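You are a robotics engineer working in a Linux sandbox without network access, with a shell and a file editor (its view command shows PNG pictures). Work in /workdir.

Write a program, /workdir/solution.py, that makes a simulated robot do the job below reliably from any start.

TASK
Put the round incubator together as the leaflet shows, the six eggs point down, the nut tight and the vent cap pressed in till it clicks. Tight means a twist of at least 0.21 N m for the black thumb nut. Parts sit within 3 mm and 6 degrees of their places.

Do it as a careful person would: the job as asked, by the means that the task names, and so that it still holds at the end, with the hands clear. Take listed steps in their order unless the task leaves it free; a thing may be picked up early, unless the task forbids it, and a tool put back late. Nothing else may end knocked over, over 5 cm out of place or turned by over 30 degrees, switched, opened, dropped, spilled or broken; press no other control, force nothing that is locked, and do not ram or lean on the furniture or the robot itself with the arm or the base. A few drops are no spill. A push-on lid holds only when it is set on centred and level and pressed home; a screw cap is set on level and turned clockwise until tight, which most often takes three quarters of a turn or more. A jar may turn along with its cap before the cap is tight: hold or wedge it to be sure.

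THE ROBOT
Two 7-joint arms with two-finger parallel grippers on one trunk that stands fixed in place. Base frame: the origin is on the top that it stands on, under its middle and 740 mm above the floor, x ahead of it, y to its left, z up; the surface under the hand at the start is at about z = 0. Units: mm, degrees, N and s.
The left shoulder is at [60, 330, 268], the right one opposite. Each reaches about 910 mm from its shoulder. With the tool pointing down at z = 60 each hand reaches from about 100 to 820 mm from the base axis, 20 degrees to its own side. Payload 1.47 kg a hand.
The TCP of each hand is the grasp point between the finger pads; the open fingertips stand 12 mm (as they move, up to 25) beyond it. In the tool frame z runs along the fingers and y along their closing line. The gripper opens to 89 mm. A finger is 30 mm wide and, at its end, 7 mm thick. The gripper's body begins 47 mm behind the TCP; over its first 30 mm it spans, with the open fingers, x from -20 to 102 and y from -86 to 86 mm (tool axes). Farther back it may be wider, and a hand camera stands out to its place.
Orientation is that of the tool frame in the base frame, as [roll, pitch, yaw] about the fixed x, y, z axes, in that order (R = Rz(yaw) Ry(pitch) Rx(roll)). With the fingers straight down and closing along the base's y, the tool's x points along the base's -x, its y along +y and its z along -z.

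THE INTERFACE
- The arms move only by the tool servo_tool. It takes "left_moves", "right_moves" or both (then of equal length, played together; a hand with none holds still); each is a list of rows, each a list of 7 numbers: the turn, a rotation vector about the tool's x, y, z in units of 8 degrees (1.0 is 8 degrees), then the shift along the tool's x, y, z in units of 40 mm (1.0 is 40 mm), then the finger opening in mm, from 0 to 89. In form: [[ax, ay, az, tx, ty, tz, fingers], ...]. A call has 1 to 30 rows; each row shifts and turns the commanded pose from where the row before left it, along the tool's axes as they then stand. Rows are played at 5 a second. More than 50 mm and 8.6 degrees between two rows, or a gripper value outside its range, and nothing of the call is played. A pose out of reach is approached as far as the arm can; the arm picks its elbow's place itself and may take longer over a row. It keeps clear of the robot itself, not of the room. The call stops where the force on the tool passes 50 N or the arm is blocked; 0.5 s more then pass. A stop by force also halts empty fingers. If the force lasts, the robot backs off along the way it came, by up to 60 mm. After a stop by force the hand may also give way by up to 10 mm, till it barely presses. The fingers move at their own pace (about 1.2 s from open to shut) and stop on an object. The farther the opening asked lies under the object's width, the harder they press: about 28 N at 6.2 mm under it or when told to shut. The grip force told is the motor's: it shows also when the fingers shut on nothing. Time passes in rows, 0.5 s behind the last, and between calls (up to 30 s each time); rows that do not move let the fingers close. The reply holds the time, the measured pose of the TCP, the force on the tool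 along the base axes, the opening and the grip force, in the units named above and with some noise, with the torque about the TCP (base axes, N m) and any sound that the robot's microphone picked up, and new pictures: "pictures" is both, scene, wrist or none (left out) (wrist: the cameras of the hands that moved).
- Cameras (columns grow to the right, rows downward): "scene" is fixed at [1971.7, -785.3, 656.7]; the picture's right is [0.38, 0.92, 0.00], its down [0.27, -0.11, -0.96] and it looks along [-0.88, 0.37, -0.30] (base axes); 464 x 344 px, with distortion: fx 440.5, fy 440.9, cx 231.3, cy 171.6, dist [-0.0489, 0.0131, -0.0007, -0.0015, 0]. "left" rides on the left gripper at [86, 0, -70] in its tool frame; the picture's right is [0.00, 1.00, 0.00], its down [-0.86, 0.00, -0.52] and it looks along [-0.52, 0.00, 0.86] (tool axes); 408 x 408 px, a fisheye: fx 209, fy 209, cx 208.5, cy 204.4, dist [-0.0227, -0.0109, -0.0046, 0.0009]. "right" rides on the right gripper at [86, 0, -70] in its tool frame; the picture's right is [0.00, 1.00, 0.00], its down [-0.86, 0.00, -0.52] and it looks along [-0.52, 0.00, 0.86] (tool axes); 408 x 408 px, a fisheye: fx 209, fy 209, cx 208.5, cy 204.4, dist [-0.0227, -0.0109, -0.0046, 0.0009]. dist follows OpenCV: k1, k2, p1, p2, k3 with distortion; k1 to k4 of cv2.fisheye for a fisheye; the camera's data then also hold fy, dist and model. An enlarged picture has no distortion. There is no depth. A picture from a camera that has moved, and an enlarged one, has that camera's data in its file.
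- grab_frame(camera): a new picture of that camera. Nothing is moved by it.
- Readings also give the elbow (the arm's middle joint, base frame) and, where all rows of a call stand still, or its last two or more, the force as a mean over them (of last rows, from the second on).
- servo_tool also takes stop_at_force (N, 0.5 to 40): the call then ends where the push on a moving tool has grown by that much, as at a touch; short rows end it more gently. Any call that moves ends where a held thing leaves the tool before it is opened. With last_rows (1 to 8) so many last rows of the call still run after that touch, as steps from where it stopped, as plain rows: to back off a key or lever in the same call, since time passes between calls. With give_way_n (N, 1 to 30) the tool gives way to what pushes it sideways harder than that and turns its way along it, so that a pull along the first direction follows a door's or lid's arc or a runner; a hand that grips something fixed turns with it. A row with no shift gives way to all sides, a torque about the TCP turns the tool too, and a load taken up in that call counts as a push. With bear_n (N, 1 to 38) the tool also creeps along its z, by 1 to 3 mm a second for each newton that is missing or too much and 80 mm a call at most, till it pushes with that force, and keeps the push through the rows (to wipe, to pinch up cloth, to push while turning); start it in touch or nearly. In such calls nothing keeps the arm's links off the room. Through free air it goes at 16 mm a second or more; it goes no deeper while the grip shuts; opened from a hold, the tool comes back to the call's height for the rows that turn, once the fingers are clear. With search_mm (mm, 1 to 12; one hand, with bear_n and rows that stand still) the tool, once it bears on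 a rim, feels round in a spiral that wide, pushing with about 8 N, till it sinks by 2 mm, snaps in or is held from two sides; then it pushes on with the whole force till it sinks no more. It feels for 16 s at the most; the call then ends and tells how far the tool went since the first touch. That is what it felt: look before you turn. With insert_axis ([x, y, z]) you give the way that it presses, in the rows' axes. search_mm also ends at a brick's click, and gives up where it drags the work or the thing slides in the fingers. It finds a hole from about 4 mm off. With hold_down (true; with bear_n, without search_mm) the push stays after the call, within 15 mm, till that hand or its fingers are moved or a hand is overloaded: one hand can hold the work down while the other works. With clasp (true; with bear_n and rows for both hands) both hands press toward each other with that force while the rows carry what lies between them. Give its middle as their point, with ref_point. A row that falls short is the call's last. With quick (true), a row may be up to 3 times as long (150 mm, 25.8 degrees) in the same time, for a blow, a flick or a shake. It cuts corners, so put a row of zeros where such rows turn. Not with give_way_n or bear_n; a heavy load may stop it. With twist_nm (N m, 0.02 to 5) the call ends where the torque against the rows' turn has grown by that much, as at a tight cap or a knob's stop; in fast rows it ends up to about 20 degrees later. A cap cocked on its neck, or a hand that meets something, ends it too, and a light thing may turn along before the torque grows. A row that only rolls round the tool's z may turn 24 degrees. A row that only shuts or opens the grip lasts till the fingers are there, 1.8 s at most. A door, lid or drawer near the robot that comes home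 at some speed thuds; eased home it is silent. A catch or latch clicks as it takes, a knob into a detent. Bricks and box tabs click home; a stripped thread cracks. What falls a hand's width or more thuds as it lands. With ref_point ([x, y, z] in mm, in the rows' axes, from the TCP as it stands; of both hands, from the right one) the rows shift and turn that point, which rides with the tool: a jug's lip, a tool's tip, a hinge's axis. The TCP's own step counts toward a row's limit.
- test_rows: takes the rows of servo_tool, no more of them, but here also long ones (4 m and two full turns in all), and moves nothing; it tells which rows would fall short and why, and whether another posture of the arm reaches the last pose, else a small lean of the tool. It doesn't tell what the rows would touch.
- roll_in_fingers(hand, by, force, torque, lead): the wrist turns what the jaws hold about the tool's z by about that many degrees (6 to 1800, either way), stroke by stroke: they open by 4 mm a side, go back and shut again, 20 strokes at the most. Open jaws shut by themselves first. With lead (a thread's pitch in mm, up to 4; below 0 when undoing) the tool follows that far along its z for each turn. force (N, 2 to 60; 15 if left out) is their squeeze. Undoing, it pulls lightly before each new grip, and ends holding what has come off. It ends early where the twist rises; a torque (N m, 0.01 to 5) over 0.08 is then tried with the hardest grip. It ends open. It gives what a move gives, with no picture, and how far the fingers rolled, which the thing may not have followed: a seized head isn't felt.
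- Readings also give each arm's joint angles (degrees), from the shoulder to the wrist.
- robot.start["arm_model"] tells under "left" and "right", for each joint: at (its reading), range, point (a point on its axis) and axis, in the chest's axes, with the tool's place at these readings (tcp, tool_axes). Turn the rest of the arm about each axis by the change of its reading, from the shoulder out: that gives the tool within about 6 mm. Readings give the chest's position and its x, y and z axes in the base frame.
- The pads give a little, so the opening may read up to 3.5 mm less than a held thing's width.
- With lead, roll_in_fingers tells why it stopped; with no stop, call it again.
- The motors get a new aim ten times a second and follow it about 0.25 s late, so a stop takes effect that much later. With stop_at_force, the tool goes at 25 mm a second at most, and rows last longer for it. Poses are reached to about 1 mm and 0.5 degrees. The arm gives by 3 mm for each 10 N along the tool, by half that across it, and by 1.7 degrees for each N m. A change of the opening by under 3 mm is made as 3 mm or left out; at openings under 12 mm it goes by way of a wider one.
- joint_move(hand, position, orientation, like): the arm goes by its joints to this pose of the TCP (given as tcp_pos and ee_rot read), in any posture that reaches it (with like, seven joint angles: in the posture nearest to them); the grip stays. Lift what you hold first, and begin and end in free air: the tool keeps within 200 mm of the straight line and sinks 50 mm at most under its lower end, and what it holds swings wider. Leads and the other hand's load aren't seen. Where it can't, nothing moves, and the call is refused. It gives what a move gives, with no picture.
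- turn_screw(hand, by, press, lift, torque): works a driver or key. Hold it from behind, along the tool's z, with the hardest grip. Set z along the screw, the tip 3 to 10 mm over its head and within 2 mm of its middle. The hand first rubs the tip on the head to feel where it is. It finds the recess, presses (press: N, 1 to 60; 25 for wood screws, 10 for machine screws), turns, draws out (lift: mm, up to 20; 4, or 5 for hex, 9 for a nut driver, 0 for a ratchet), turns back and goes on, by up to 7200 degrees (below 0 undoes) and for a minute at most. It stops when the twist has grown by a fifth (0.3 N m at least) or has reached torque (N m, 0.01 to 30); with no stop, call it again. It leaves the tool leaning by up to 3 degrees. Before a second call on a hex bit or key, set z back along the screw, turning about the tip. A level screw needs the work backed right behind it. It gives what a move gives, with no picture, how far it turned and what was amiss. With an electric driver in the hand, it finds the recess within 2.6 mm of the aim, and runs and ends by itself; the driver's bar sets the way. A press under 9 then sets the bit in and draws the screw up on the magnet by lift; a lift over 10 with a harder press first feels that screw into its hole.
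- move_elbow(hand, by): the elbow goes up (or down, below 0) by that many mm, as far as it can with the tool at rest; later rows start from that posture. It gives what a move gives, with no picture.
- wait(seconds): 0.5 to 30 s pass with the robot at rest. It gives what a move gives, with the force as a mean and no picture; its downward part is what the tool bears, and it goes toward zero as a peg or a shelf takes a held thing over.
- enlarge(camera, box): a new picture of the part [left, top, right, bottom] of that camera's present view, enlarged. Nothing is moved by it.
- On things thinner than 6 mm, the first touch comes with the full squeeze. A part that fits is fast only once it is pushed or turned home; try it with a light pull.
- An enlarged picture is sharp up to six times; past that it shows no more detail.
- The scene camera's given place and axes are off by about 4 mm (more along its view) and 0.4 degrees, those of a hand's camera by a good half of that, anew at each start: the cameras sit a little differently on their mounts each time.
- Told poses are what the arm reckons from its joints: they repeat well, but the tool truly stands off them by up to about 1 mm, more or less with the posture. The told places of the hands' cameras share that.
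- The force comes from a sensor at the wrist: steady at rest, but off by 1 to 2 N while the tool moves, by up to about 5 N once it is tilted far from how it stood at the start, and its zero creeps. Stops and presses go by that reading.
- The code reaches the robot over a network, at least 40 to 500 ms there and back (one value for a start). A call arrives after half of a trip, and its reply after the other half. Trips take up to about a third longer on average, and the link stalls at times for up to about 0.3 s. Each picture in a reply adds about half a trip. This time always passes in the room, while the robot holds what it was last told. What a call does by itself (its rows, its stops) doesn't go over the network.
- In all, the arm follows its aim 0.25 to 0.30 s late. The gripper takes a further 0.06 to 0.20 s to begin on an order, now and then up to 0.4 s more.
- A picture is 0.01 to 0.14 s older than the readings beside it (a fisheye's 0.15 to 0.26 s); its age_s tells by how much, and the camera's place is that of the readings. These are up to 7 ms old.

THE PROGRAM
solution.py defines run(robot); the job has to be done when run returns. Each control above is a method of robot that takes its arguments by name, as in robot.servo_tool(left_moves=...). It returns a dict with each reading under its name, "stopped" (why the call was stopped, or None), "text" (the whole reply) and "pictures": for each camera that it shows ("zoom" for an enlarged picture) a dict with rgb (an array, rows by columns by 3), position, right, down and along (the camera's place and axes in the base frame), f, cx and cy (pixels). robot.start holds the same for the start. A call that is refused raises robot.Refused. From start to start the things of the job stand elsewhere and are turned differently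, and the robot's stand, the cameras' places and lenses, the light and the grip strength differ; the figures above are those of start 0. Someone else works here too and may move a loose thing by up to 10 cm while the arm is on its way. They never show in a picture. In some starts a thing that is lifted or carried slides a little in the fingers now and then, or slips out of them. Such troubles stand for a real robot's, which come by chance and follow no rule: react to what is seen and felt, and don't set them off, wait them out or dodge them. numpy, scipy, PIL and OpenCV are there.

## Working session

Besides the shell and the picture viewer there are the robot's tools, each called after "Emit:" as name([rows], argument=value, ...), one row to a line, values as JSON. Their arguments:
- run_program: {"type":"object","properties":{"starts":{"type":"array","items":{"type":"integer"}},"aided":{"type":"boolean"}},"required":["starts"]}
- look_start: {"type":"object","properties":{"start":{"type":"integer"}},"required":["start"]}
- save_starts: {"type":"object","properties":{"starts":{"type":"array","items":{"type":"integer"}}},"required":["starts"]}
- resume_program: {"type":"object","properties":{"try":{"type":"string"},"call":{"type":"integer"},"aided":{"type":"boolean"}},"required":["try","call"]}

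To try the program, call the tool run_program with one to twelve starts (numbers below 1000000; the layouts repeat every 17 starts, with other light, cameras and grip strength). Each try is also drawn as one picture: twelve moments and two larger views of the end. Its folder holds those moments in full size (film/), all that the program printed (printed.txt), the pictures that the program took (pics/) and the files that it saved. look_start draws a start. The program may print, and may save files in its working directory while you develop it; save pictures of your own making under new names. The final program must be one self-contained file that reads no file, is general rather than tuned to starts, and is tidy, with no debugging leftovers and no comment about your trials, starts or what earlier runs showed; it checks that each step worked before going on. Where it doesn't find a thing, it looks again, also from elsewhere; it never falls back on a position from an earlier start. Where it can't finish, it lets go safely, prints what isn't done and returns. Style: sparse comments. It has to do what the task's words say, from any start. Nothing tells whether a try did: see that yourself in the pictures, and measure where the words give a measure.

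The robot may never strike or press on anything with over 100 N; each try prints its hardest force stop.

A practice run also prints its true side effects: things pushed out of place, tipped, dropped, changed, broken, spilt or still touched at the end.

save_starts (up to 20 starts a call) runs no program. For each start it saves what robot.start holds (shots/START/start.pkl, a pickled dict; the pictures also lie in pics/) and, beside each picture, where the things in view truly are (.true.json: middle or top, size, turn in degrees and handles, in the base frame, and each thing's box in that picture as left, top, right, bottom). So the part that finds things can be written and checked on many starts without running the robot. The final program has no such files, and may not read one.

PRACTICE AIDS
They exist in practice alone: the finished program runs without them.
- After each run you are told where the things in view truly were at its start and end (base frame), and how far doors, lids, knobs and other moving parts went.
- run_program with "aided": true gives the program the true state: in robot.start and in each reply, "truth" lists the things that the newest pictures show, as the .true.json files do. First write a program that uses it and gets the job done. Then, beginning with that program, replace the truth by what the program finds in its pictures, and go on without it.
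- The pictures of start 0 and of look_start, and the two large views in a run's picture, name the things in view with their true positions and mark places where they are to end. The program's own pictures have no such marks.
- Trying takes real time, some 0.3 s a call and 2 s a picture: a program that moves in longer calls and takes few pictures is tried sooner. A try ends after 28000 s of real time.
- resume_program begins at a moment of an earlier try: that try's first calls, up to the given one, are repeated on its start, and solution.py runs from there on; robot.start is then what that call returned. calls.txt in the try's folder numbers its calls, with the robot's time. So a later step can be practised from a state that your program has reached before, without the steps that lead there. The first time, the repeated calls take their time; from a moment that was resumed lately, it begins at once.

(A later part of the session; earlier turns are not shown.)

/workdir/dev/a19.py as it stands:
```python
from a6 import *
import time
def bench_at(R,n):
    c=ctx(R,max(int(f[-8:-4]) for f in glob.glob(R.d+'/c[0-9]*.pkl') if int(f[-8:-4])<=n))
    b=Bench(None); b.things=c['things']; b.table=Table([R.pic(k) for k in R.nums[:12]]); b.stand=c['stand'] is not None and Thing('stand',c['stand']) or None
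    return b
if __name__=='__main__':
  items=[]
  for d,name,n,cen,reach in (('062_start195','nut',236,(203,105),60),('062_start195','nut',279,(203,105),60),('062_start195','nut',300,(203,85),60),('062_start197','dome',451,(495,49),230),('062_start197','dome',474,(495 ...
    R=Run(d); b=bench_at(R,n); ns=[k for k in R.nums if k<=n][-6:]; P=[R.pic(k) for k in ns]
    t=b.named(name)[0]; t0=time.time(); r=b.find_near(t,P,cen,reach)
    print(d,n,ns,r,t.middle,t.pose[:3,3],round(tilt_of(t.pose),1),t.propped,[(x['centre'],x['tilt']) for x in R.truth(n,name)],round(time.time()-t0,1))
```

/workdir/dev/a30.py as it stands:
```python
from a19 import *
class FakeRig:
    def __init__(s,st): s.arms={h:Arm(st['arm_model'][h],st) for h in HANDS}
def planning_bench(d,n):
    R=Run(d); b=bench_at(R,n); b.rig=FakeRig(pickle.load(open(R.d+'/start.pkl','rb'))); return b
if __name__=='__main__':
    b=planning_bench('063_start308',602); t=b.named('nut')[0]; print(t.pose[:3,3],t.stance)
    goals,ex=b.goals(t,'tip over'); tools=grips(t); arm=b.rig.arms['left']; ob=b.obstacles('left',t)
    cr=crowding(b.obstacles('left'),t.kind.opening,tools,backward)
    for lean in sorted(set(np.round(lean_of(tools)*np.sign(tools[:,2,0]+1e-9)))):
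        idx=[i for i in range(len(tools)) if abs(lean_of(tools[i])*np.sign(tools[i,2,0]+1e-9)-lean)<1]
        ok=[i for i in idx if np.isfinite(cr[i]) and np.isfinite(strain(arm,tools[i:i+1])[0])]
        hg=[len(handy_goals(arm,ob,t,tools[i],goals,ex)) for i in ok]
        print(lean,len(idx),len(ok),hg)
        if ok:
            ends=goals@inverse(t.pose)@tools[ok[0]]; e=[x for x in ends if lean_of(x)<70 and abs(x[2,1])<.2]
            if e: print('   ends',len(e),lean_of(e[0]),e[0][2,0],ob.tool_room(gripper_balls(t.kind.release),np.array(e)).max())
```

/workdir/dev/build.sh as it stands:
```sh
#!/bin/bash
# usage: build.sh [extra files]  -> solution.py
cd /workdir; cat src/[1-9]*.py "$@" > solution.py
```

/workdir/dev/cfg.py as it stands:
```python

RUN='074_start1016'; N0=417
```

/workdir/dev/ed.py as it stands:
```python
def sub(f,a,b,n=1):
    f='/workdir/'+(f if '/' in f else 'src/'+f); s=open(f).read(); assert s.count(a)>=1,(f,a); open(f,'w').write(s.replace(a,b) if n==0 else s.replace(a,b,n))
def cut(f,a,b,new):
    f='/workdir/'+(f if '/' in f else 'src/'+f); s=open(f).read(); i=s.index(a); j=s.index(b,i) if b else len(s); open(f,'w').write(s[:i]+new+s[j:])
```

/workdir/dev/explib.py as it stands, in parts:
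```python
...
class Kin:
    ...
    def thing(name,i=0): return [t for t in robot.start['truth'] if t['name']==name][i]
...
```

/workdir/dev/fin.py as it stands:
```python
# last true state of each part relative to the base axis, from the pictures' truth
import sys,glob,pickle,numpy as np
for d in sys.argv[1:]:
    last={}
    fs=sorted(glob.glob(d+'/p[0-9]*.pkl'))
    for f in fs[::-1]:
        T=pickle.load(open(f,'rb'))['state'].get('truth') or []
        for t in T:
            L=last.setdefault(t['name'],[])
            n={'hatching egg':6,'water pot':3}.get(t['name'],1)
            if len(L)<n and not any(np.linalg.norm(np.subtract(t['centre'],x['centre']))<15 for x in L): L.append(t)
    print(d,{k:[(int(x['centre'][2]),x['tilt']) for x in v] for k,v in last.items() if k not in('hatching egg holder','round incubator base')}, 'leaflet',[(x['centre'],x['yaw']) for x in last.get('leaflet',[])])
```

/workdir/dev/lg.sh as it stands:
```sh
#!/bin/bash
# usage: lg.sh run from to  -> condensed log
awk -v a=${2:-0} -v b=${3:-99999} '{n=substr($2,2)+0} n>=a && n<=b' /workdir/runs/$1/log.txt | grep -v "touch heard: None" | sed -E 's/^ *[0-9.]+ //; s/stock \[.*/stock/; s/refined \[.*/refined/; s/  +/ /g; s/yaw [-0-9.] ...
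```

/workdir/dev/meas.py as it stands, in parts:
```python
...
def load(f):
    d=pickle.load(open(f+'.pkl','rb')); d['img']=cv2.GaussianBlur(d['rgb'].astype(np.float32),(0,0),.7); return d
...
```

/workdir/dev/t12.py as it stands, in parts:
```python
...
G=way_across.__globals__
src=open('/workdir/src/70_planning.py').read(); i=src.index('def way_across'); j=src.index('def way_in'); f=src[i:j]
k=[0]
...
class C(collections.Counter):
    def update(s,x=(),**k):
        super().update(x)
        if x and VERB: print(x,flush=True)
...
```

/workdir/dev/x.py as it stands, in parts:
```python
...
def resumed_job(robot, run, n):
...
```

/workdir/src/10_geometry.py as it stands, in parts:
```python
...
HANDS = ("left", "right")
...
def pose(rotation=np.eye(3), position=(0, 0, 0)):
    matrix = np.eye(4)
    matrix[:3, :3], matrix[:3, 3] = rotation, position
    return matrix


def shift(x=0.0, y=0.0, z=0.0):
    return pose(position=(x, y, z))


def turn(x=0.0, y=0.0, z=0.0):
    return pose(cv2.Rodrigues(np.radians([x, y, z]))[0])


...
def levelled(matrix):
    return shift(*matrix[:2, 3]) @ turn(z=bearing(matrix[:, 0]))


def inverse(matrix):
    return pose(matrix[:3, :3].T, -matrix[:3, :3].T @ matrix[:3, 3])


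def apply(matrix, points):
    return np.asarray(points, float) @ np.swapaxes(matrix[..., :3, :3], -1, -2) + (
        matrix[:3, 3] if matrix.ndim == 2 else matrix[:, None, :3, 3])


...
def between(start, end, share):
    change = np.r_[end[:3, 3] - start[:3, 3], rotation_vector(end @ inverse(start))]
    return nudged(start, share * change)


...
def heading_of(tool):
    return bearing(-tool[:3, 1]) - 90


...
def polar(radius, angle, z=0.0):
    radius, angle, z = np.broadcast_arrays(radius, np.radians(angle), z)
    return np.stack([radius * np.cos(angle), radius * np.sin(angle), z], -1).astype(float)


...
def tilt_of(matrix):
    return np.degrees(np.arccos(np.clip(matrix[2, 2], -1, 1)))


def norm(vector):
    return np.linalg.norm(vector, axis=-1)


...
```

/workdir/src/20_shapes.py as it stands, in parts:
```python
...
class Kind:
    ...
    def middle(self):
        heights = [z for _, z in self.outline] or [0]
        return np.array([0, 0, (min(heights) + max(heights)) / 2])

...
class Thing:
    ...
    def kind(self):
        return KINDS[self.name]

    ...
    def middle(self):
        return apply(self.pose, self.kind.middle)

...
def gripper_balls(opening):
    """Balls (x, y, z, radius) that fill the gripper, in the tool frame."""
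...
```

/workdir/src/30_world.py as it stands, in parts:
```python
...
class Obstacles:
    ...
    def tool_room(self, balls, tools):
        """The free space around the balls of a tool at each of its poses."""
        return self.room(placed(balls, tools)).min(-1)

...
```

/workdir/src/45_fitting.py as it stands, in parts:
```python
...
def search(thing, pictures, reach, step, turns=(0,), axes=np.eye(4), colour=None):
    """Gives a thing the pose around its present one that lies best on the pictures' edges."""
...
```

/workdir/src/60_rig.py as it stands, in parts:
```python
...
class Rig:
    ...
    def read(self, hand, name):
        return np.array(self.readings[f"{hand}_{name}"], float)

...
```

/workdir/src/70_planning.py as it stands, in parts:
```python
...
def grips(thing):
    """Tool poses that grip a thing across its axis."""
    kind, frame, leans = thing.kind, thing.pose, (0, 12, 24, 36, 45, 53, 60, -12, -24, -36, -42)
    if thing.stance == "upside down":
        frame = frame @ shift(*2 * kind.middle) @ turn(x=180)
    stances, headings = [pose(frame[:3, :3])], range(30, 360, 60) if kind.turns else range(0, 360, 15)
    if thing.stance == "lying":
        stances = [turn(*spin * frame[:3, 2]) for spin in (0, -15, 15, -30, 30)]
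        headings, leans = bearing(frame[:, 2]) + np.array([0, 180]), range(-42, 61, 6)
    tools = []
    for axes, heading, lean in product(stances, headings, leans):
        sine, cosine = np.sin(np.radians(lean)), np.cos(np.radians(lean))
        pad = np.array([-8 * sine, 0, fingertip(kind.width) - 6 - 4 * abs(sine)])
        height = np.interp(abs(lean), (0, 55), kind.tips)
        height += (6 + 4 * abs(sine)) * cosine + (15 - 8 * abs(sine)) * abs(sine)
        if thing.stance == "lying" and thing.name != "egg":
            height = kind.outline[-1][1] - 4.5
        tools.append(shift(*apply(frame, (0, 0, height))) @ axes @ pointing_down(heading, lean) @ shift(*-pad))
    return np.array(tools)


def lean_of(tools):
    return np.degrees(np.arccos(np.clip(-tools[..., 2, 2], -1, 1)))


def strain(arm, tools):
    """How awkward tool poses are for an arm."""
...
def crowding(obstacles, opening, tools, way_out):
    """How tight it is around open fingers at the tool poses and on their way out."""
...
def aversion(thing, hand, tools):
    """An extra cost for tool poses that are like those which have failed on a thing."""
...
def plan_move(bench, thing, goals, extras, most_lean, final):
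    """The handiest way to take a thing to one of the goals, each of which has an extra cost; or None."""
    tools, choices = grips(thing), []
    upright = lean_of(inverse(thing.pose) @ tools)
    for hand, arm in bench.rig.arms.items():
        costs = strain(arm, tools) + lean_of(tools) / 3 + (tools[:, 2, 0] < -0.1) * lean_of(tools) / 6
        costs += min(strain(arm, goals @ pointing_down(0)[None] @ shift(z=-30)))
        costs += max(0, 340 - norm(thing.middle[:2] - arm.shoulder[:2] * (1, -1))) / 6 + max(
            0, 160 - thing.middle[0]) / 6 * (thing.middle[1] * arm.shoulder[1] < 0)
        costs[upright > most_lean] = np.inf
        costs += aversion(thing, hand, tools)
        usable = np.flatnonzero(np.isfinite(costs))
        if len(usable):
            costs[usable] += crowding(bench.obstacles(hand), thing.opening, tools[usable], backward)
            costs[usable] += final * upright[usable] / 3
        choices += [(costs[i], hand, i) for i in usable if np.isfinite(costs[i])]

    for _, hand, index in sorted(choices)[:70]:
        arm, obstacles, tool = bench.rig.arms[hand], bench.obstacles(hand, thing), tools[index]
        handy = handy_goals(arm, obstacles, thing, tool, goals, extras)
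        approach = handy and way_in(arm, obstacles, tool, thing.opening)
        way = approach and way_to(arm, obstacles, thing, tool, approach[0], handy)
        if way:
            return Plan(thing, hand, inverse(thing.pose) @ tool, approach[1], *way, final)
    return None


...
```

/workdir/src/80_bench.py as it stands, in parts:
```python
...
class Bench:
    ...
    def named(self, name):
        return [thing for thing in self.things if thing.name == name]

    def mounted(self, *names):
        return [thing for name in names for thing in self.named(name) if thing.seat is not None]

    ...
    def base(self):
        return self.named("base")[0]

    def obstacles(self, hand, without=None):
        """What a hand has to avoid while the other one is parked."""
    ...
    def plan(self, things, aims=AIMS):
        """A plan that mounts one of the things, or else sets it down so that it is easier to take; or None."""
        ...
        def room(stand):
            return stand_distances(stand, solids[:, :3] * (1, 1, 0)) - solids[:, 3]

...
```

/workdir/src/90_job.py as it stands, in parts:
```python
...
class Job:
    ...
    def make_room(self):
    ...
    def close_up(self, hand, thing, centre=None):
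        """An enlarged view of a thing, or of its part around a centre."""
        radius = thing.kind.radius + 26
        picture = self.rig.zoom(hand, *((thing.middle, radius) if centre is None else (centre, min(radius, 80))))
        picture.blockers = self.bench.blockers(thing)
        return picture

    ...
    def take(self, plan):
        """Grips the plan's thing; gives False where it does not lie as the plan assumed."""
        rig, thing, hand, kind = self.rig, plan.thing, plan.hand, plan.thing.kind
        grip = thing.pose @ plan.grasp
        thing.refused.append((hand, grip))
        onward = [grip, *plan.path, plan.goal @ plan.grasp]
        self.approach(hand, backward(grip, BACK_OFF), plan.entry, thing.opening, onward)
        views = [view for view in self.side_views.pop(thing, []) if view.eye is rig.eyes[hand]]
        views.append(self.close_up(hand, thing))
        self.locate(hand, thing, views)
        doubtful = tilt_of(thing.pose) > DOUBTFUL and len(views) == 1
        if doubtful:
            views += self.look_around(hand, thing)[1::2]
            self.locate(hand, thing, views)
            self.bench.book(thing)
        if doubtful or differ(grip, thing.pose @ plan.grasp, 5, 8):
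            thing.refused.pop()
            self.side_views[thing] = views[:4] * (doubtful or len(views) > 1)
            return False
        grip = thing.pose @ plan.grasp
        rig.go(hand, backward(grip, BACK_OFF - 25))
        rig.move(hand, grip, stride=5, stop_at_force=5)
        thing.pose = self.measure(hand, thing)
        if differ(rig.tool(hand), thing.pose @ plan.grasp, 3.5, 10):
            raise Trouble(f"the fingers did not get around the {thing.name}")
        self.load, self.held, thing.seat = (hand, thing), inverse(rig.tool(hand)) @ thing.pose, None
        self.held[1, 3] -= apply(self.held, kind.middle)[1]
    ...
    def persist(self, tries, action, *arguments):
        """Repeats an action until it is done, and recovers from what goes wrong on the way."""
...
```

Emit:
resume_program(try="074_start1016", call=417, aided=true)

```text
start 1016: the program ran to its end; ended at 1370 s after 315 calls; force stops 0; side effects: none; picture: runs/077_start1016/film.png
truly, at the start (base frame, mm): round incubator base middle [488.0, 38.0, 46.0], turned -178.0 degrees; water pot middle [591.0, -132.0, 13.0], turned 56.0 degrees; water pot middle [725.0, 252.0, 13.0], turned 106.0 degrees; water pot middle [864.0, -9.0, 13.0], turned 85.0 degrees; egg carousel middle [730.0, 61.0, 17.0], turned -172.0 degrees; hatching egg middle [589.0, 260.0, 27.0], turned 60.0 degrees; hatching egg middle [258.0, 73.0, 31.0], turned -178.0 degrees; hatching egg middle [110.0, 105.0, 27.0], turned 54.0 degrees; hatching egg middle [304.0, 232.0, 27.0], turned 58.0 degrees; hatching egg middle [432.0, 262.0, 27.0], turned 56.0 degrees; hatching egg middle [274.0, 321.0, 27.0], turned 1.0 degrees; clear dome middle [257.0, -82.0, 48.0], turned 176.0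 degrees; black thumb nut middle [745.0, -102.0, 9.0], turned 86.0 degrees; vent cap middle [859.0, 219.0, 13.0], turned -20.0 degrees; leaflet middle [505.0, -313.0, 133.0], turned 179.0 degrees; hatching egg holder middle [257.0, 106.0, 13.0], turned -178.0 degrees
truly, at the end (base frame, mm): round incubator base middle [487.0, 38.0, 46.0], turned -178.0 degrees; egg carousel middle [488.0, 29.0, 59.0], turned -177.0 degrees; hatching egg middle [546.0, 33.0, 73.0], turned 29.0 degrees; hatching egg middle [430.0, 26.0, 73.0], turned -176.0 degrees; hatching egg middle [519.0, -19.0, 73.0], turned 154.0 degrees; hatching egg middle [461.0, -22.0, 73.0], turned 1.0 degrees; hatching egg middle [514.0, 81.0, 73.0], turned 91.0 degrees; hatching egg middle [457.0, 77.0, 74.0], turned 40.0 degrees; clear dome middle [201.0, -100.0, 48.0], turned -30.0 degrees; black thumb nut middle [488.0, 30.0, 85.0], turned 93.0 degrees; vent cap middle [712.0, 216.0, 13.0], turned -21.0 degrees; leaflet middle [506.0, -315.0, 133.0], turned 180.0 degrees
False
the left hand did not get through: stopped in row 15 (left hand): the held thing left the tool; the commanded pose is now the measured one
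False
 ~~~~~~^^^^^^^^^^^^
  File "solution.py", line 2384, in new
    try: r = old(self, *a, **k)
             ~~~^^^^^^^^^^^^^^^
  File "solution.py", line 2316, in press_home
    rig, (cap,) = self.rig, self.bench.mounted(name)
         ^^^^^^
ValueError: not enough values to unpack (expected 1, got 0)
```

```bash
cd /workdir; dev/lg.sh 077_start1016 | cut -c1-200 | head -80
```

```text
#0 HOLD OUT [ 215.5 -172. 21.5] ('right', array([ 89.8, -24.1, 92.3]), 75.00000000000003)
#6 shut right 5.1
#15 !! no plan []
#52 stock
#66 any_way dome 0.25 from [431.9 140.4 109. ] middle [424.1 139.3 97.2] [424.2 65.3 55.4] tilt 60.6 
#66 find_near dome 219.5 False [487.5 28. 0. ] tilt 0.0 
#66 !! no plan []
#66 HOLD OUT [402.4 248.7 21.5] ('left', array([-46.5, -80.5, 92.3]), -30.00000000000003)
#71 examine 1 overturned dome 0.8 [401.5 248. 0. ] tilt 0.0 moved [-1. -0.7 0. ]
#73 shut left 5.1
#74 truth clear dome [532.0, 215.0, 362.0] tilt 170 
#75 truth clear dome [449.0, 47.0, 457.0] tilt 94 
#78 take_over right 48.0 [array([-1. , -3.1, -1.1]), array([ 1.1, -1.1, -0.4])] [ 0.4 0.4 100.3]
#83 truth clear dome [450.0, -243.0, 346.0] tilt 4 
#83 turned over
#83 ONWARD [ 200. -100. 0.] tilt 0.0 relay
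#84 hold [0.1 0.9 0.9 0.5] [-5.9 -0.4 0.4 -0. 4. -0. ] width 48.0
#85 truth clear dome [197.0, -103.0, 77.0] tilt 4 
#86 hold [0.9] [-0.7 -0.4 0. 0. -0.1 0. ] width 48.0
#86 ONWARD [ 200. -100. 0.] tilt 0.0 relay
#87 truth clear dome [201.0, -100.0, 77.0] tilt 1 
#88 hold [0.9] [ 0.3 0.1 -0. -0. -0. -0. ] width 48.0
#90 truth clear dome [200.0, -100.0, 53.0] tilt 0 
#94 truth clear dome [201.0, -100.0, 48.0] tilt 0 
#94 lower [ 0.3 0.9 -0.6] [ 0.5 -0.4 -0.3]
#96 !! no plan []
#110 propped 3 egg 0.91 [428.8 26.7 45.7] tilt 1.2 
#110 propped 3 egg 0.9 [545.5 33.1 45.6] tilt 1.2 
#110 propped 3 egg 0.88 [517.6 -20.1 46. ] tilt 1.8 
#110 propped 3 egg 0.83 [453.4 82.3 47.1] tilt 13.1 
#110 propped 3 egg 0.83 [460.9 -20.9 45.8] tilt 0.7 
#110 propped 3 egg 0.87 [513.9 80.8 45.8] tilt 0.7 
#110 PLAN egg left [453.4 82.3 47.1] tilt 13.1 lean 13 heading -58 -> [456.1 76.8 46. ] tilt 0.0 final
#116 propped 1 egg 0.9 [454. 82. 46.8] tilt 15.1 
#116 examine 1 egg 0.9 [454. 82. 46.8] tilt 15.1 moved [ 0.6 -0.3 -0.3]
#128 propped 4 egg 0.91 [453.8 82.6 47.1] tilt 16.8 
#128 examine 4 egg 0.91 [453.8 82.6 47.1] tilt 16.8 moved [-0.2 0.6 0.3]
#128 book egg False
#128 take False 88.8 0.0
#128 !! no plan [('egg', array([457. , 75.4, 73.4]))]
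#166 stock
#180 any_way egg 0.83 from [456.4 76.9 75.5] middle [457. 75.4 73.5] [453.6 82.8 47.2] tilt 17.3 
#180 any_way egg 0.83 from [456.1 76.8 73.5] middle [457. 75.3 73.5] [454.2 82.4 47.1] tilt 16.1 
#180 book egg False
#180 find_near egg 146 True [454.2 82.4 47.1] tilt 16.1 propped
#180 !! no plan [('egg', array([457. , 75.3, 73.5]))]
#218 stock
#232 any_way egg 0.82 from [456.4 76.9 75.5] middle [457.2 75.4 73.6] [453.8 82.8 47.3] tilt 17.0 
#232 any_way egg 0.82 from [456.1 76.8 73.5] middle [457.2 75.4 73.6] [454. 82.5 47.2] tilt 16.4 
#232 book egg False
#232 find_near egg 146 True [453.8 82.8 47.3] tilt 17.0 propped
#232 !! no plan [('egg', array([457.2, 75.4, 73.6]))]
#270 stock
#284 any_way egg 0.83 from [456.4 76.9 75.5] middle [456.9 75.3 73.3] [453.4 82.8 47.1] tilt 17.6 
#284 any_way egg 0.83 from [456.1 76.8 73.5] middle [457. 75.3 73.4] [453.9 82.6 47.1] tilt 16.8 
#284 book egg False
#284 find_near egg 146 True [453.9 82.6 47.1] tilt 16.8 propped
#284 PLAN cap left [859.9 219.2 0. ] tilt 0.0 lean 24 heading -15 -> [487.5 28. 135. ] tilt 0.0 final
#289 examine 1 cap 0.98 [858.5 217.4 0. ] tilt 0.0 moved [-1.4 -1.8 0. ]
#292 measure cap [0.9 0.9] [858.7 217.6 0. ] tilt 0.0 moved [0.2 0.1 0. ]
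#293 take True 39.6 16.2
#294 servo_tool {} stopped: stopped in row 15 (left hand): the held thing left the tool heard: None
#294 truth vent cap [712.0, 216.0, 13.0] tilt 0 
#294 !! mount the left hand did not get through: stopped in row 15 (left hand): the held thing left the tool
#300 examine 1 cap 0.93 [713.7 215.7 0. ] tilt 0.0 moved [ 0. -0. 0.]
#300 glimpse cap True [713.7 215.7 0. ] tilt 0.0 
#315 any_way cap 0.75 from [712.6 214.7 19. ] middle [712.5 214.7 12.3] [712.5 214.7 -0.7] tilt 0.2 
#315 examine 6 cap 0.75 [712.6 214.7 0. ] tilt 0.0 moved [-0. 0. 0.]
#315 book cap False
#315 find_near cap 45 True [712.6 214.7 0. ] tilt 0.0 
#315 find_again cap [712.6 214.7 0. ] tilt 0.0 
#315 Traceback (most recent call last):
 File "solution.py", line 2463, in run
 try: _run(robot)
 ~~~~^^^^^^^
 File "solution.py", line 2525, in _run
 for step in [(25,job.mount_dome),(20,job.mount,'cap'),(3,job.press_home,'cap')]: print(job.persist(*step))
 ~~~~~~~~~~~^^^^^^^
 File "solution.py", line 2337, in persist
 if action(*arguments):
```

```bash
cd /workdir/dev; cat > a42.py <<'E'
from a30 import *
R0=Run('074_start1016')
b=planning_bench('074_start1016',414); b.named('dome')[0].pose=shift(200,-100,0)
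c=pickle.load(open('/workdir/runs/077_start1016/b0180.pkl','rb'))
egg=min(b.named('egg'),key=lambda e:norm(e.middle[:2]-(457,77))); seat=egg.seat; egg.seat=None
def lean(egg,az,tilt):
    egg.pose=shift(*apply(b.base.pose@seat,egg.kind.middle)+polar(tilt/11,az,tilt/17))@turn(*polar(tilt,az+90))@shift(*-egg.kind.middle)
if __name__=='__main__':
  lean(egg,-65,17); print(egg.pose[:3,3],egg.middle,egg.opening)
  tools=grips(egg); 
  for h in HANDS:
    ob=b.obstacles(h); room=ob.tool_room(gripper_balls(egg.opening),tools); cr=crowding(ob,egg.opening,tools,backward)
    o=np.argsort(-room)[:8]; print(h,[(round(float(room[i]),1),round(float(cr[i]),1),round(heading_of(tools[i])),round(float(lean_of(inverse(egg.pose)@tools[i]))),round(float(strain(b.rig.arms[h],tools[i:i+1])[0]))if np.isfinite(strain(b.rig.arms[h],tools[i:i+1])[0]) else None) for i in o])
  for tilt in (7,11,15,19,24):
    out=[]
    for az in range(0,360,30):
        lean(egg,az,tilt); p=b.plan([egg]); out.append('-' if not p else 'M' if p.final else 'r')
    print(tilt,' '.join(out),flush=True)
E
python a42.py
```

```text
[453.36  82.64  48.2 ] [456.75  75.35  74.48] 50.75
left [(0.7, inf, 61, 24, 8), (0.7, inf, -119, 24, 8), (0.5, inf, -165, 24, 8), (0.5, inf, 15, 24, 6), (0.4, inf, -119, 12, 8), (0.4, inf, 61, 12, 8), (0.1, inf, -60, 0, 6), (0.1, inf, -240, 0, 18)]
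right [(0.7, inf, 61, 24, 9), (0.7, inf, -119, 24, 23), (0.5, inf, -165, 24, 15), (0.5, inf, 15, 24, 5), (0.4, inf, -119, 12, 19), (0.4, inf, 61, 12, 7), (0.1, inf, -60, 0, 8), (0.1, inf, -240, 0, 8)]
7 M M M M M M M M M M M M
11 M M M M M M M M M M M M
15 M M M M M M M M M M M M
19 M M M M M M M M M M - M
24 M M M M M M M M M M - M
```

```bash
cd /workdir; python - <<'E'
import sys; sys.path.insert(0,'/workdir/dev')
from ed import *
sub('70_planning.py','''    if thing.stance == "lying":
        stances = [turn(*spin''','''    if thing.name == "egg" and 8 < tilt_of(frame) < 30:
        stances.append(between(stances[0], levelled(stances[0]), 0.5))
    if thing.stance == "lying":
        stances = [turn(*spin''')
E
cd dev; cat > a43.py <<'E'
from a42 import *
for tilt in (11,15,17,19,24,29):
    out=[]
    for az in (-80,-70,-65,-60,-55,-50,-40,120,30):
        lean(egg,az,tilt); p=b.plan([egg]); out.append('-' if not p else ('M' if p.final else 'r')+f'{np.degrees(np.arcsin(p.grasp[2,1])):.0f}')
    print(tilt,' '.join(out),flush=True)
E
python a43.py
```

```text
11 M4 M4 M4 M5 M5 M5 M0 M0 M0
15 M5 M6 M6 M6 M7 M7 M3 M0 M0
17 M-5 M-6 M7 M7 M-8 M7 M6 M0 M0
19 M-6 M7 M6 r-8 r9 r7 M6 M0 M0
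24 M5 r-9 r-10 r-10 - r9 M5 M0 M-0
29 M6 - - - - - - M0 M0
```

```bash
cd /workdir; python - <<'E'
import sys; sys.path.insert(0,'/workdir/dev')
from ed import *
sub('70_planning.py','''        costs += aversion(thing, hand, tools)
''','''        costs += aversion(thing, hand, tools) + 200 * np.abs(tools[:, :3, 1] @ thing.pose[:3, 2])
''')
E
cd dev; python a43.py; cd ..; cat > dev/e27.py <<'E'

def _run(robot):
    job=resumed_job(robot,RUN,N0); b=job.bench; rig=job.rig
    d=b.named('dome')[0]; d.pose=shift(200.5,-100,0); job.parked={'left'}
    job.unchecked.update(b.mounted('egg'))
    print(job.persist(25,job.mount_dome))
    job.make_room()
E
dev/build.sh dev/dbg.py dev/x.py dev/cfg.py dev/e27.py; python -c "import solution"; sed -n 510,515p runs/077_start1016/calls.txt
```

```text
11 M0 M0 M0 M0 M0 M0 M0 M0 M0
15 M0 M0 M0 M0 M0 M6 M0 M0 M0
17 M0 M0 M7 M7 M-8 M7 M0 M0 M0
19 M0 M0 M6 r-8 r9 r7 M4 M0 M0
24 M0 r-9 r-10 r-10 - r9 M5 M0 M0
29 M0 - - - - - - M0 M0
510 1029.8 s servo_tool
511 1031.4 s servo_tool
512 1032.6 s servo_tool
513 1034.8 s servo_tool
514 1037.0 s servo_tool
515 1040.3 s joint_move
```

Emit:
resume_program(try="077_start1016", call=513, aided=true)

```text
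start 1016: the program ran to its end; ended at 1245 s after 140 calls; force stops 0; side effects: none; picture: runs/078_start1016/film.png
truly, at the start (base frame, mm): round incubator base middle [488.0, 38.0, 46.0], turned -178.0 degrees; water pot middle [591.0, -132.0, 13.0], turned 56.0 degrees; water pot middle [725.0, 252.0, 13.0], turned 106.0 degrees; water pot middle [864.0, -9.0, 13.0], turned 85.0 degrees; egg carousel middle [730.0, 61.0, 17.0], turned -172.0 degrees; hatching egg middle [589.0, 260.0, 27.0], turned 60.0 degrees; hatching egg middle [258.0, 73.0, 31.0], turned -178.0 degrees; hatching egg middle [110.0, 105.0, 27.0], turned 54.0 degrees; hatching egg middle [304.0, 232.0, 27.0], turned 58.0 degrees; hatching egg middle [432.0, 262.0, 27.0], turned 56.0 degrees; hatching egg middle [274.0, 321.0, 27.0], turned 1.0 degrees; clear dome middle [257.0, -82.0, 48.0], turned 176.0 degrees; black thumb nut middle [745.0, -102.0, 9.0], turned 86.0 degrees; vent cap middle [859.0, 219.0, 13.0], turned -20.0 degrees; leaflet middle [505.0, -313.0, 133.0], turned 179.0 degrees; hatching egg holder middle [257.0, 106.0, 13.0], turned -178.0 degrees
truly, at the end (base frame, mm): round incubator base middle [487.0, 38.0, 46.0], turned -178.0 degrees; egg carousel middle [487.0, 29.0, 59.0], turned -177.0 degrees; hatching egg middle [546.0, 33.0, 73.0], turned 29.0 degrees; hatching egg middle [430.0, 26.0, 73.0], turned -176.0 degrees; hatching egg middle [519.0, -19.0, 73.0], turned 154.0 degrees; hatching egg middle [461.0, -22.0, 73.0], turned 1.0 degrees; hatching egg middle [514.0, 81.0, 73.0], turned 91.0 degrees; hatching egg middle [456.0, 79.0, 73.0], turned 27.0 degrees; clear dome middle [488.0, 29.0, 96.0], turned -43.0 degrees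; black thumb nut middle [488.0, 30.0, 85.0], turned 93.0 degrees; vent cap middle [859.0, 219.0, 13.0], turned -20.0 degrees; leaflet middle [506.0, -315.0, 133.0], turned 180.0 degrees
True
```

```bash
cd /workdir; dev/lg.sh 078_start1016 | cut -c1-200 | head -90; python dev/fin.py runs/078_start1016
```

```text
#0 !! no plan []
#14 propped 3 egg 0.83 [453.7 82.3 47.1] tilt 13.1 
#14 propped 3 egg 0.85 [460.8 -21.5 45.9] tilt 0.4 
#14 propped 3 egg 0.9 [517.8 -20.3 46.1] tilt 1.9 
#14 propped 3 egg 0.91 [429.2 26.5 45.8] tilt 0.9 
#14 propped 3 egg 0.91 [545.8 33. 45.8] tilt 1.4 
#14 propped 3 egg 0.86 [514.3 81. 45.9] tilt 1.0 
#14 PLAN egg left [453.7 82.3 47.1] tilt 13.1 lean 6 heading -58 -> [456.1 76.8 46. ] tilt 0.0 final
#20 propped 1 egg 0.94 [453.5 80.7 46.4] tilt 13.5 
#20 examine 1 egg 0.94 [453.5 80.7 46.4] tilt 13.5 moved [-0.2 -1.6 -0.7]
#32 propped 4 egg 0.9 [453.9 82.4 47.2] tilt 16.3 
#32 examine 4 egg 0.9 [453.9 82.4 47.2] tilt 16.3 moved [0.4 1.7 0.8]
#32 book egg False
#32 take False 88.8 0.1
#32 PLAN egg right [453.9 82.4 47.2] tilt 16.3 lean 8 heading 62 -> [456.1 76.8 46. ] tilt 0.0 final
#38 propped 1 egg 0.94 [452.8 83.8 47. ] tilt 16.2 
#38 examine 1 egg 0.94 [452.8 83.8 47. ] tilt 16.2 moved [-1.1 1.4 -0.2]
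#50 propped 4 egg 0.95 [453.1 83.8 46.9] tilt 16.3 
#50 examine 4 egg 0.95 [453.1 83.8 46.9] tilt 16.3 moved [ 0.2 0. -0.2]
#50 book egg False
#50 take False 88.5 0.1
#50 PLAN egg left [453.1 83.8 46.9] tilt 16.3 lean 8 heading -58 -> [456.1 76.8 46. ] tilt 0.0 final
#56 propped 1 egg 0.9 [454.1 82.5 46.9] tilt 16.6 
#56 examine 1 egg 0.9 [454.1 82.5 46.9] tilt 16.6 moved [ 1. -1.4 0.1]
#68 propped 4 egg 0.91 [453.7 82.5 47.2] tilt 17.1 
#68 examine 4 egg 0.91 [453.7 82.5 47.2] tilt 17.1 moved [-0.4 0. 0.3]
#68 book egg False
#68 take False 88.8 0.0
#68 PLAN egg right [453.7 82.5 47.2] tilt 17.1 lean 9 heading 62 -> [456.1 76.8 46. ] tilt 0.0 final
#74 propped 1 egg 0.95 [452.8 83.5 46.5] tilt 16.1 
#74 examine 1 egg 0.95 [452.8 83.5 46.5] tilt 16.1 moved [-0.9 1. -0.7]
#86 propped 4 egg 0.93 [453.1 83.7 46.9] tilt 16.1 
#86 examine 4 egg 0.93 [453.1 83.7 46.9] tilt 16.1 moved [0.3 0.2 0.4]
#86 book egg False
#86 take False 88.5 0.1
#86 PLAN egg right [453.1 83.7 46.9] tilt 16.1 lean 8 heading 62 -> [456.1 76.8 46. ] tilt 0.0 final
#89 propped 5 egg 0.93 [453.1 83.7 46.8] tilt 16.0 
#89 examine 5 egg 0.93 [453.1 83.7 46.8] tilt 16.0 moved [ 0. -0. -0.]
#92 measure egg [0.8 0.8] [452.9 83.7 46.8] tilt 16.0 moved [-0.2 0. 0. ]
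#93 take True 41.1 16.1
#94 truth hatching egg [456.0, 76.0, 103.0] tilt 2 
#95 hold [0.7 0.8 0.8 0.8] [-0.3 -0.6 -0. -0. -0.3 0. ] width 41.1
#96 measure carousel [0.9 0.9] [486.8 29.4 42. ] tilt 0.0 moved [-0.7 1.4 0. ]
#98 truth hatching egg [456.0, 78.0, 88.0] tilt 2 
#102 truth hatching egg [456.0, 78.0, 74.0] tilt 2 
#102 lower [0.2 0.5 1.8] [ 0.7 -0.9 0.3]
#103 truth hatching egg [456.0, 79.0, 73.0] tilt 0 
#105 measure egg [0.9 0.9] [457.9 79.2 46. ] tilt 3.2 moved [2.2 0.5 0. ]
#117 propped 3 egg 0.85 [455.1 79.4 45.7] tilt 1.5 
#117 PLAN dome right [ 200.5 -100. 0. ] tilt 0.0 lean 0 heading 60 -> [486.8 29.4 48. ] tilt 0.0 final
#122 examine 1 dome 0.94 [202.8 -95.9 0. ] tilt 0.0 moved [2.3 4.1 0. ]
#125 measure dome [0.9 0.9] [202.7 -96. -0. ] tilt 0.0 moved [-0.2 -0.1 -0. ]
#126 take True 48.0 27.7
#127 truth clear dome [487.0, 29.0, 169.0] tilt 0 
#128 hold [0.9] [ 0.5 -0.4 -0. 0. 0.2 0. ] width 48.0
#129 measure carousel [0.8 0.8] [486.8 29.4 42. ] tilt 0.0 moved [-0. -0. 0.]
#131 truth clear dome [487.0, 30.0, 107.0] tilt 0 
#135 truth clear dome [488.0, 29.0, 96.0] tilt 0 
#135 lower [ 0.7 -0.4 -0.1] [ 0.7 -0.6 -2.1]
#138 measure dome [0.9 0.9] [487.5 29.3 48. ] tilt 0.1 moved [-0.1 0.3 0. ]
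#140 END real 229
runs/078_start1016 {'egg carousel': [(59, 0)], 'hatching egg': [(73, 0), (73, 0), (73, 0), (73, 0), (73, 0), (73, 0)], 'clear dome': [(96, 0)], 'black thumb nut': [(85, 0)], 'vent cap': [(13, 0)], 'leaflet': [(133, 0)]} leaflet [([506.0, -315.0, 133.0], 180.0)]
```

```bash
cd /workdir; python - <<'E'
import sys; sys.path.insert(0,'/workdir/dev')
from ed import *
sub('90_job.py','''        views = [view for view in self.side_views.pop(thing, []) if view.eye is rig.eyes[hand]]
        views.append(self.close_up(hand, thing))
''','''        earlier = self.side_views.pop(thing, [])
        views = [view for view in earlier if view.eye is rig.eyes[hand]] + [self.close_up(hand, thing)]
''')
sub('90_job.py','''            self.side_views[thing] = views[:4] * (doubtful or len(views) > 1)
''','''            if doubtful or len(views) > 1:
                self.side_views[thing] = views[:4] + [view for view in earlier if view.eye is not rig.eyes[hand]]
''')
E
W=220 dev/lg.sh 074_start1019 0 190 | head -90
```

```text
#41 stock
#56 calibrate right [0.76 0.76 0.76] [-1.48 1.91 4.64 -0.24 -0.08 -0.03] [ 335.5 -188.4 0. ] tilt 0.0 
#71 calibrate left [0.76 0.76 0.76] [-1.86 -0.55 2.11 0.18 0.23 -0.05] [ 337.2 -186.5 0. ] tilt 0.0 
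#71 refined
#71 PLAN pot right [375.5 -23.9 0. ] tilt 0.0 lean 0 heading 45 -> [ 323.7 -136.3 13.5] tilt 0.0 final
#77 examine 1 pot 0.97 [375.9 -26.1 0. ] tilt 0.0 moved [ 0.39 -2.29 0. ]
#80 measure pot [0.96 0.96] [375.7 -26.4 0. ] tilt 0.0 moved [-0.25 -0.3 0. ]
#81 take True 41.2 15.8
#82 truth water pot [323.0, -136.0, 87.0] tilt 0 
#83 hold [0.95] [ 0.63 -0.06 0. -0. -0.02 0. ] width 41.2
#84 measure base [0.71 0.71] [ 335.9 -189. -0. ] tilt 0.0 moved [-1.25 -2.47 -0. ]
#86 truth water pot [322.0, -137.0, 38.0] tilt 0 
#90 truth water pot [322.0, -138.0, 27.0] tilt 0 
#90 lower [-0.28 0.21 0.6 ] [-0.4 0. 0.7]
#93 measure pot [0.97 0.97] [ 321.6 -139.1 13.5] tilt 0.3 moved [-0.25 -0.46 0. ]
#93 PLAN pot right [ 156.5 -253.9 0. ] tilt 0.0 lean 42 heading 75 -> [ 200. -100. 0.] tilt 0.0 relay
#96 examine 1 pot 0.95 [ 155.9 -254.4 0. ] tilt 0.0 moved [-0.55 -0.47 0. ]
#99 measure pot [0.88 0.88] [ 155.5 -255.3 0. ] tilt 0.0 moved [-0.38 -0.93 0. ]
#100 take True 40.9 16.3
#101 truth water pot [199.0, -98.0, 41.0] tilt 0 
#102 hold [0.87] [-0.28 -0.19 0.25 0. 0.19 -0. ] width 40.9
#104 truth water pot [198.0, -98.0, 18.0] tilt 0 
#108 truth water pot [199.0, -97.0, 13.0] tilt 0 
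#108 lower [0.25 0.48 0.33] [-0.6 -0.2 0.5]
#110 PLAN pot right [200.3 -99.5 0. ] tilt 0.0 lean 0 heading 45 -> [ 386.2 -202.2 13.5] tilt 0.0 final
#113 examine 1 pot 0.97 [198.4 -98. 0. ] tilt 0.0 moved [-1.89 1.48 0. ]
#116 measure pot [0.96 0.96] [198.8 -98.1 0. ] tilt 0.0 moved [ 0.49 -0.05 0. ]
#117 take True 41.9 16.4
#118 truth water pot [388.0, -202.0, 74.0] tilt 0 
#119 hold [0.92] [ 0.4 1.18 -0.01 0. -0.15 -0. ] width 41.9
#120 measure base [0.65 0.66] [ 335.1 -189. 0. ] tilt 0.0 moved [-0.85 0. 0. ]
#121 truth water pot [385.0, -200.0, 74.0] tilt 0 
#122 truth water pot [386.0, -200.0, 39.0] tilt 0 
#126 truth water pot [386.0, -201.0, 27.0] tilt 0 
#126 lower [0.31 0.09 0.41] [-0.6 -0.6 0.6]
#129 measure pot [0.98 0.98] [ 385.5 -202.5 13.5] tilt 0.3 moved [-0.17 -0.27 0. ]
#129 PLAN pot left [118.3 199.1 0. ] tilt 0.0 lean 36 heading -90 -> [200. 240. 0.] tilt 0.0 relay
#135 examine 1 pot 0.97 [121. 198. 0.] tilt 0.0 moved [ 2.72 -1.14 0. ]
#138 measure pot [0.78 0.78] [121. 198.6 0. ] tilt 0.0 moved [-0.05 0.58 0. ]
#139 take True 41.6 16.4
#140 truth water pot [201.0, 240.0, 40.0] tilt 1 
#141 hold [0.8] [ 0.29 -1.02 -0.21 0. 0.86 0. ] width 41.6
#143 truth water pot [199.0, 240.0, 18.0] tilt 0 
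#147 truth water pot [199.0, 239.0, 13.0] tilt 0 
#147 lower [-0.09 -0.44 0.06] [0.7 0. 0.1]
#149 PLAN pot left [199.9 239.6 0. ] tilt 0.0 lean 24 heading -30 -> [ 298.4 -225.8 13.5] tilt 0.0 final
#152 examine 1 pot 0.97 [200.5 239. 0. ] tilt 0.0 moved [ 0.59 -0.53 0. ]
#155 measure pot [0.96 0.96] [200.5 239.3 0. ] tilt 0.0 moved [0.02 0.22 0. ]
#156 take True 41.2 16.4
#157 truth water pot [214.0, -180.0, 93.0] tilt 0 
#158 truth water pot [298.0, -228.0, 69.0] tilt 1 
#159 hold [0.98] [ 0.21 0.23 -0.09 -0. -0.16 -0. ] width 41.2
#160 measure base [0.43 0.78] [ 337.5 -186.2 -0. ] tilt 0.0 moved [ 2.43 2.75 -0. ]
#161 truth water pot [299.0, -224.0, 70.0] tilt 0 
#163 truth water pot [299.0, -225.0, 38.0] tilt 0 
#167 truth water pot [299.0, -225.0, 34.0] tilt 0 
#168 lower [ 0.82 -0. 11.91] [-0.4 0.9 1.5]
#170 hold [0.99] [ 0.19 0.18 -0.09 -0. 0.07 -0. ] width 41.2
#171 measure base [0.75 0.75] [ 337.6 -186.3 -0. ] tilt 0.0 moved [ 0.13 -0.04 -0. ]
#178 truth water pot [301.0, -223.0, 38.0] tilt 0 
#178 lower [ 2.34 1.07 11.69] [0.3 1.6 0.6]
#180 hold [0.97] [-0.27 0. 0.12 -0. 0.01 -0. ] width 41.2
#181 measure base [0.73 0.73] [ 337.6 -186. -0. ] tilt 0.0 moved [-0.03 0.26 -0. ]
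#189 lower [ 2.26 2.12 12. ] [0.2 1.7 0.4]
```

```bash
cd /workdir; awk '{n=substr($2,2)+0} n>=160 && n<=262' runs/074_start1019/log.txt | cut -c1-190; sed -n 160,182p runs/074_start1019/calls.txt
```

```text
 278.1 #160   measure base [0.43 0.78] [ 337.5 -186.2   -0. ] tilt 0.0 yaw -135.0 moved [ 2.43  2.75 -0.  ]
 280.4 #161       truth water pot [299.0, -224.0, 70.0] tilt 0 yaw 85.0
 284.1 #163       truth water pot [299.0, -225.0, 38.0] tilt 0 yaw 84.0
 289.4 #167     servo_tool {'stop_at_force': 4.5} stopped: stopped in row 4 (left hand): touch heard: None
 289.4 #167       truth water pot [299.0, -225.0, 34.0] tilt 0 yaw 84.0
 291.4 #168     servo_tool {'stop_at_force': 4.5} stopped: stopped in row 6 (left hand): touch heard: None
 291.4 #168   lower [ 0.82 -0.   11.91] [-0.4  0.9  1.5]
 292.8 #170   hold [0.99] [ 0.19  0.18 -0.09 -0.    0.07 -0.  ] width 41.2
 292.8 #171   measure base [0.75 0.75] [ 337.6 -186.3   -0. ] tilt 0.0 yaw -135.0 moved [ 0.13 -0.04 -0.  ]
 302.8 #177     servo_tool {'stop_at_force': 4.5} stopped: stopped in row 4 (left hand): touch heard: None
 304.7 #178     servo_tool {'stop_at_force': 4.5} stopped: stopped in row 6 (left hand): touch heard: None
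 304.7 #178       truth water pot [301.0, -223.0, 38.0] tilt 0 yaw 85.0
 304.7 #178   lower [ 2.34  1.07 11.69] [0.3 1.6 0.6]
 306.2 #180   hold [0.97] [-0.27  0.    0.12 -0.    0.01 -0.  ] width 41.2
 306.2 #181   measure base [0.73 0.73] [ 337.6 -186.    -0. ] tilt 0.0 yaw -135.0 moved [-0.03  0.26 -0.  ]
 316.3 #187     servo_tool {'stop_at_force': 4.5} stopped: stopped in row 4 (left hand): touch heard: None
 318.2 #188     servo_tool {'stop_at_force': 4.5} stopped: stopped in row 6 (left hand): touch heard: None
 320.2 #189     servo_tool {'stop_at_force': 4.5} stopped: stopped in row 6 (left hand): touch heard: None
 320.2 #189   lower [ 2.26  2.12 12.  ] [0.2 1.7 0.4]
 321.6 #191   hold [0.97] [ 0.    0.28 -0.   -0.   -0.06 -0.  ] width 41.2
 321.6 #192   measure base [0.75 0.75] [ 337.8 -185.9   -0. ] tilt 0.0 yaw -135.0 moved [ 0.23  0.1  -0.  ]
 331.9 #198     servo_tool {'stop_at_force': 4.5} stopped: stopped in row 5 (left hand): touch heard: None
 334.0 #199     servo_tool {'stop_at_force': 4.5} stopped: stopped in row 6 (left hand): touch heard: None
 336.0 #200     servo_tool {'stop_at_force': 4.5} stopped: stopped in row 6 (left hand): touch heard: None
 336.0 #200   lower [ 1.25  1.99 12.4 ] [-0.1  2.2  0.9]
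 337.4 #202   hold [0.98] [ 0.18 -0.07 -0.08 -0.   -0.23 -0.  ] width 41.2
 337.4 #203   measure base [0.72 0.72] [ 338.  -185.2    0. ] tilt 0.0 yaw -134.9 moved [0.21 0.73 0.  ]
 347.5 #209     servo_tool {'stop_at_force': 4.5} stopped: stopped in row 4 (left hand): touch heard: None
 347.5 #209       truth water pot [299.0, -223.0, 32.0] tilt 0 yaw 85.0
 349.5 #210     servo_tool {'stop_at_force': 4.5} stopped: stopped in row 6 (left hand): touch heard: None
 349.5 #210   lower [ 1.27  0.1  11.29] [ 0.  -0.2 -0.1]
 349.5 #210 !! mount the pot did not go in
 349.5 #210   ONWARD [380.   0.   0.] tilt 0.0 yaw 75.0 relay
 349.5 #211   hold [0.69 0.54 0.53 0.69] [ 0.22 -0.29 -0.1  -0.    0.14 -0.  ] width 41.2
 356.4 #212       truth water pot [378.0, 2.0, 39.0] tilt 0 yaw 40.0
 356.4 #213   hold [0.98] [-0.8  -0.69  0.36 -0.    0.11 -0.  ] width 41.2
 358.1 #214       truth water pot [378.0, -1.0, 40.0] tilt 0 yaw 40.0
 360.2 #215       truth water pot [378.0, -1.0, 17.0] tilt 1 yaw 40.0
 365.5 #219     servo_tool {'stop_at_force': 4.5} stopped: stopped in row 4 (left hand): touch heard: None
 365.5 #219       truth water pot [379.0, -1.0, 13.0] tilt 0 yaw 40.0
 365.5 #219   lower [ 0.73 -0.18  0.09] [0.7 0.7 0.3]
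 368.5 #221 PLAN pot right [380.7  -0.2   0. ] tilt 0.0 yaw 75.0 lean 0 heading 45 -> [ 301.3 -222.    13.5] tilt 0.0 yaw 60.1 final
 382.1 #227   examine 1 pot 0.97 [379.2  -1.1   0. ] tilt 0.0 yaw 75.0 moved [-1.58 -0.93  0.  ]
 387.0 #230   measure pot [0.96 0.96] [379.2  -1.3  -0. ] tilt 0.0 yaw 75.0 moved [ 0.01 -0.2  -0.  ]
 389.7 #231   take True 41.6 16.4
 394.3 #232       truth water pot [302.0, -222.0, 70.0] tilt 0 yaw 24.0
 394.3 #233   hold [0.98] [0.33 0.96 0.   0.   0.01 0.  ] width 41.6
 394.3 #234   measure base [0.77 0.77] [ 336.3 -186.7    0. ] tilt 0.0 yaw -134.7 moved [-1.7  -1.56  0.  ]
 404.8 #240     servo_tool {'stop_at_force': 4.5} stopped: stopped in row 6 (right hand): touch heard: None
 404.8 #240       truth water pot [300.0, -222.0, 27.0] tilt 0 yaw 25.0
 404.8 #240   lower [0.11 0.21 0.69] [-0.7  0.   0.5]
 407.5 #243   measure pot [0.97 0.97] [ 299.6 -223.7   13.5] tilt 0.3 yaw 60.3 moved [-0.29 -0.2   0.  ]
 407.5 #243 PLAN carousel left [232.3  57.4   0. ] tilt 0.0 yaw -5.5 lean 0 heading -35 -> [ 336.3 -186.7   42. ] tilt 0.0 yaw -44.7 final
 425.5 #249   examine 1 carousel 0.92 [234.5  57.4   0. ] tilt 0.0 yaw -5.8 moved [2.14 0.05 0.  ]
 431.3 #252   measure carousel [0.9 0.9] [234.4  57.7  -0. ] tilt 0.0 yaw -5.8 moved [-0.01  0.22 -0.  ]
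 433.4 #253   take True 29.7 17.9
 438.5 #254       truth egg carousel [337.0, -186.0, 130.0] tilt 1 yaw -104.0
 438.5 #255   hold [0.73 0.73 0.73 0.73] [-1.1  -1.13 -0.01 -0.   -0.16  0.21] width 29.7
 438.5 #256   measure base [0.69 0.69] [ 338.9 -185.3   -0. ] tilt 0.0 yaw -134.9 moved [ 2.6   1.38 -0.  ]
 444.2 #258       truth egg carousel [338.0, -187.0, 91.0] tilt 0 yaw -105.0
 449.8 #262     servo_tool {'stop_at_force': 4.5} stopped: stopped in row 5 (left hand): touch heard: None
 449.8 #262       truth egg carousel [338.0, -186.0, 82.0] tilt 2 yaw -105.0
160 278.9 s enlarge
161 280.4 s servo_tool
162 281.6 s servo_tool
163 284.1 s servo_tool
164 285.3 s servo_tool
165 286.6 s servo_tool
166 287.9 s servo_tool
167 289.4 s servo_tool
168 291.4 s servo_tool
169 292.8 s servo_tool
170 293.1 s enlarge
171 293.6 s enlarge
172 295.0 s servo_tool
173 297.4 s servo_tool
174 298.7 s servo_tool
175 300.0 s servo_tool
176 301.2 s servo_tool
177 302.8 s servo_tool
178 304.7 s servo_tool
179 306.2 s servo_tool
180 306.5 s enlarge
181 307.0 s enlarge
182 308.5 s servo_tool
```

```bash
cd /workdir; python - <<'E'
import glob,re
for f in sorted(glob.glob('runs/0[67]*/log.txt')):
    L=open(f).read().splitlines(); name=None; k=0; out=[]
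    for l in L:
        m=re.search(r'PLAN (\w+) (\w+).*lean (\d+).*(final|relay)',l)
        if m: name=m.groups()
        if 'hold [' in l: k=0
        if 'touch' in l and '4.5' in l: k+=1
        m=re.search(r'lower \[([^\]]*)\]',l)
        if m:
            z=float(m.group(1).split()[2])
            if (z>4.5 or k>1) and name: out.append(f'{name[0]}/{name[2]}:{k}:{z:.0f}')
    if out: print(f.split('/')[1],out)
E
```

```text
060_start194 ['nut/12:4:-0']
060_start195 ['carousel/0:2:1']
060_start199 ['nut/0:3:0']
062_start197 ['nut/0:3:-0']
062_start201 ['nut/24:4:0']
062_start203 ['pot/24:2:11', 'pot/24:2:11', 'pot/24:2:11', 'pot/24:4:12', 'pot/24:3:11']
062_start204 ['nut/0:5:-0', 'cap/24:14:4']
063_start308 ['cap/28:19:5', 'cap/28:1:11', 'cap/28:2:11', 'cap/28:4:12', 'cap/0:2:-0']
063_start309 ['dome/28:1:20', 'dome/28:1:19', 'dome/28:1:19', 'dome/28:1:19', 'dome/28:1:19', 'dome/0:1:18', 'dome/0:1:17', 'dome/0:1:18', 'dome/0:1:18', 'dome/0:1:17', 'dome/0:1:18', 'dome/0:1:17', 'dome/0:1:18', 'dome/0:1:17', 'dome/0:1:17', 'dome/0:1:18', 'dome/0:1:18', 'dome/0:1:18', 'dome/0:1:14', 'dome/0:19:6']
065_start222 ['carousel/24:1:5']
065_start224 ['nut/24:9:-1']
065_start225 ['pot/0:3:1']
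067_start195 ['pot/24:2:1']
067_start228 ['nut/12:3:0']
067_start230 ['pot/24:2:2']
067_start236 ['carousel/12:2:1']
068_start330 ['nut/12:4:0']
073_start1009 ['nut/24:3:0']
073_start1010 ['nut/12:2:-0']
073_start1011 ['nut/0:4:0']
073_start1014 ['nut/0:3:0']
074_start1015 ['cap/24:3:-0']
074_start1018 ['nut/12:4:0']
074_start1019 ['pot/24:2:12', 'pot/24:2:12', 'pot/24:3:12', 'pot/24:3:12', 'pot/24:2:11', 'carousel/0:5:0']
074_start1021 ['nut/0:4:0']
```

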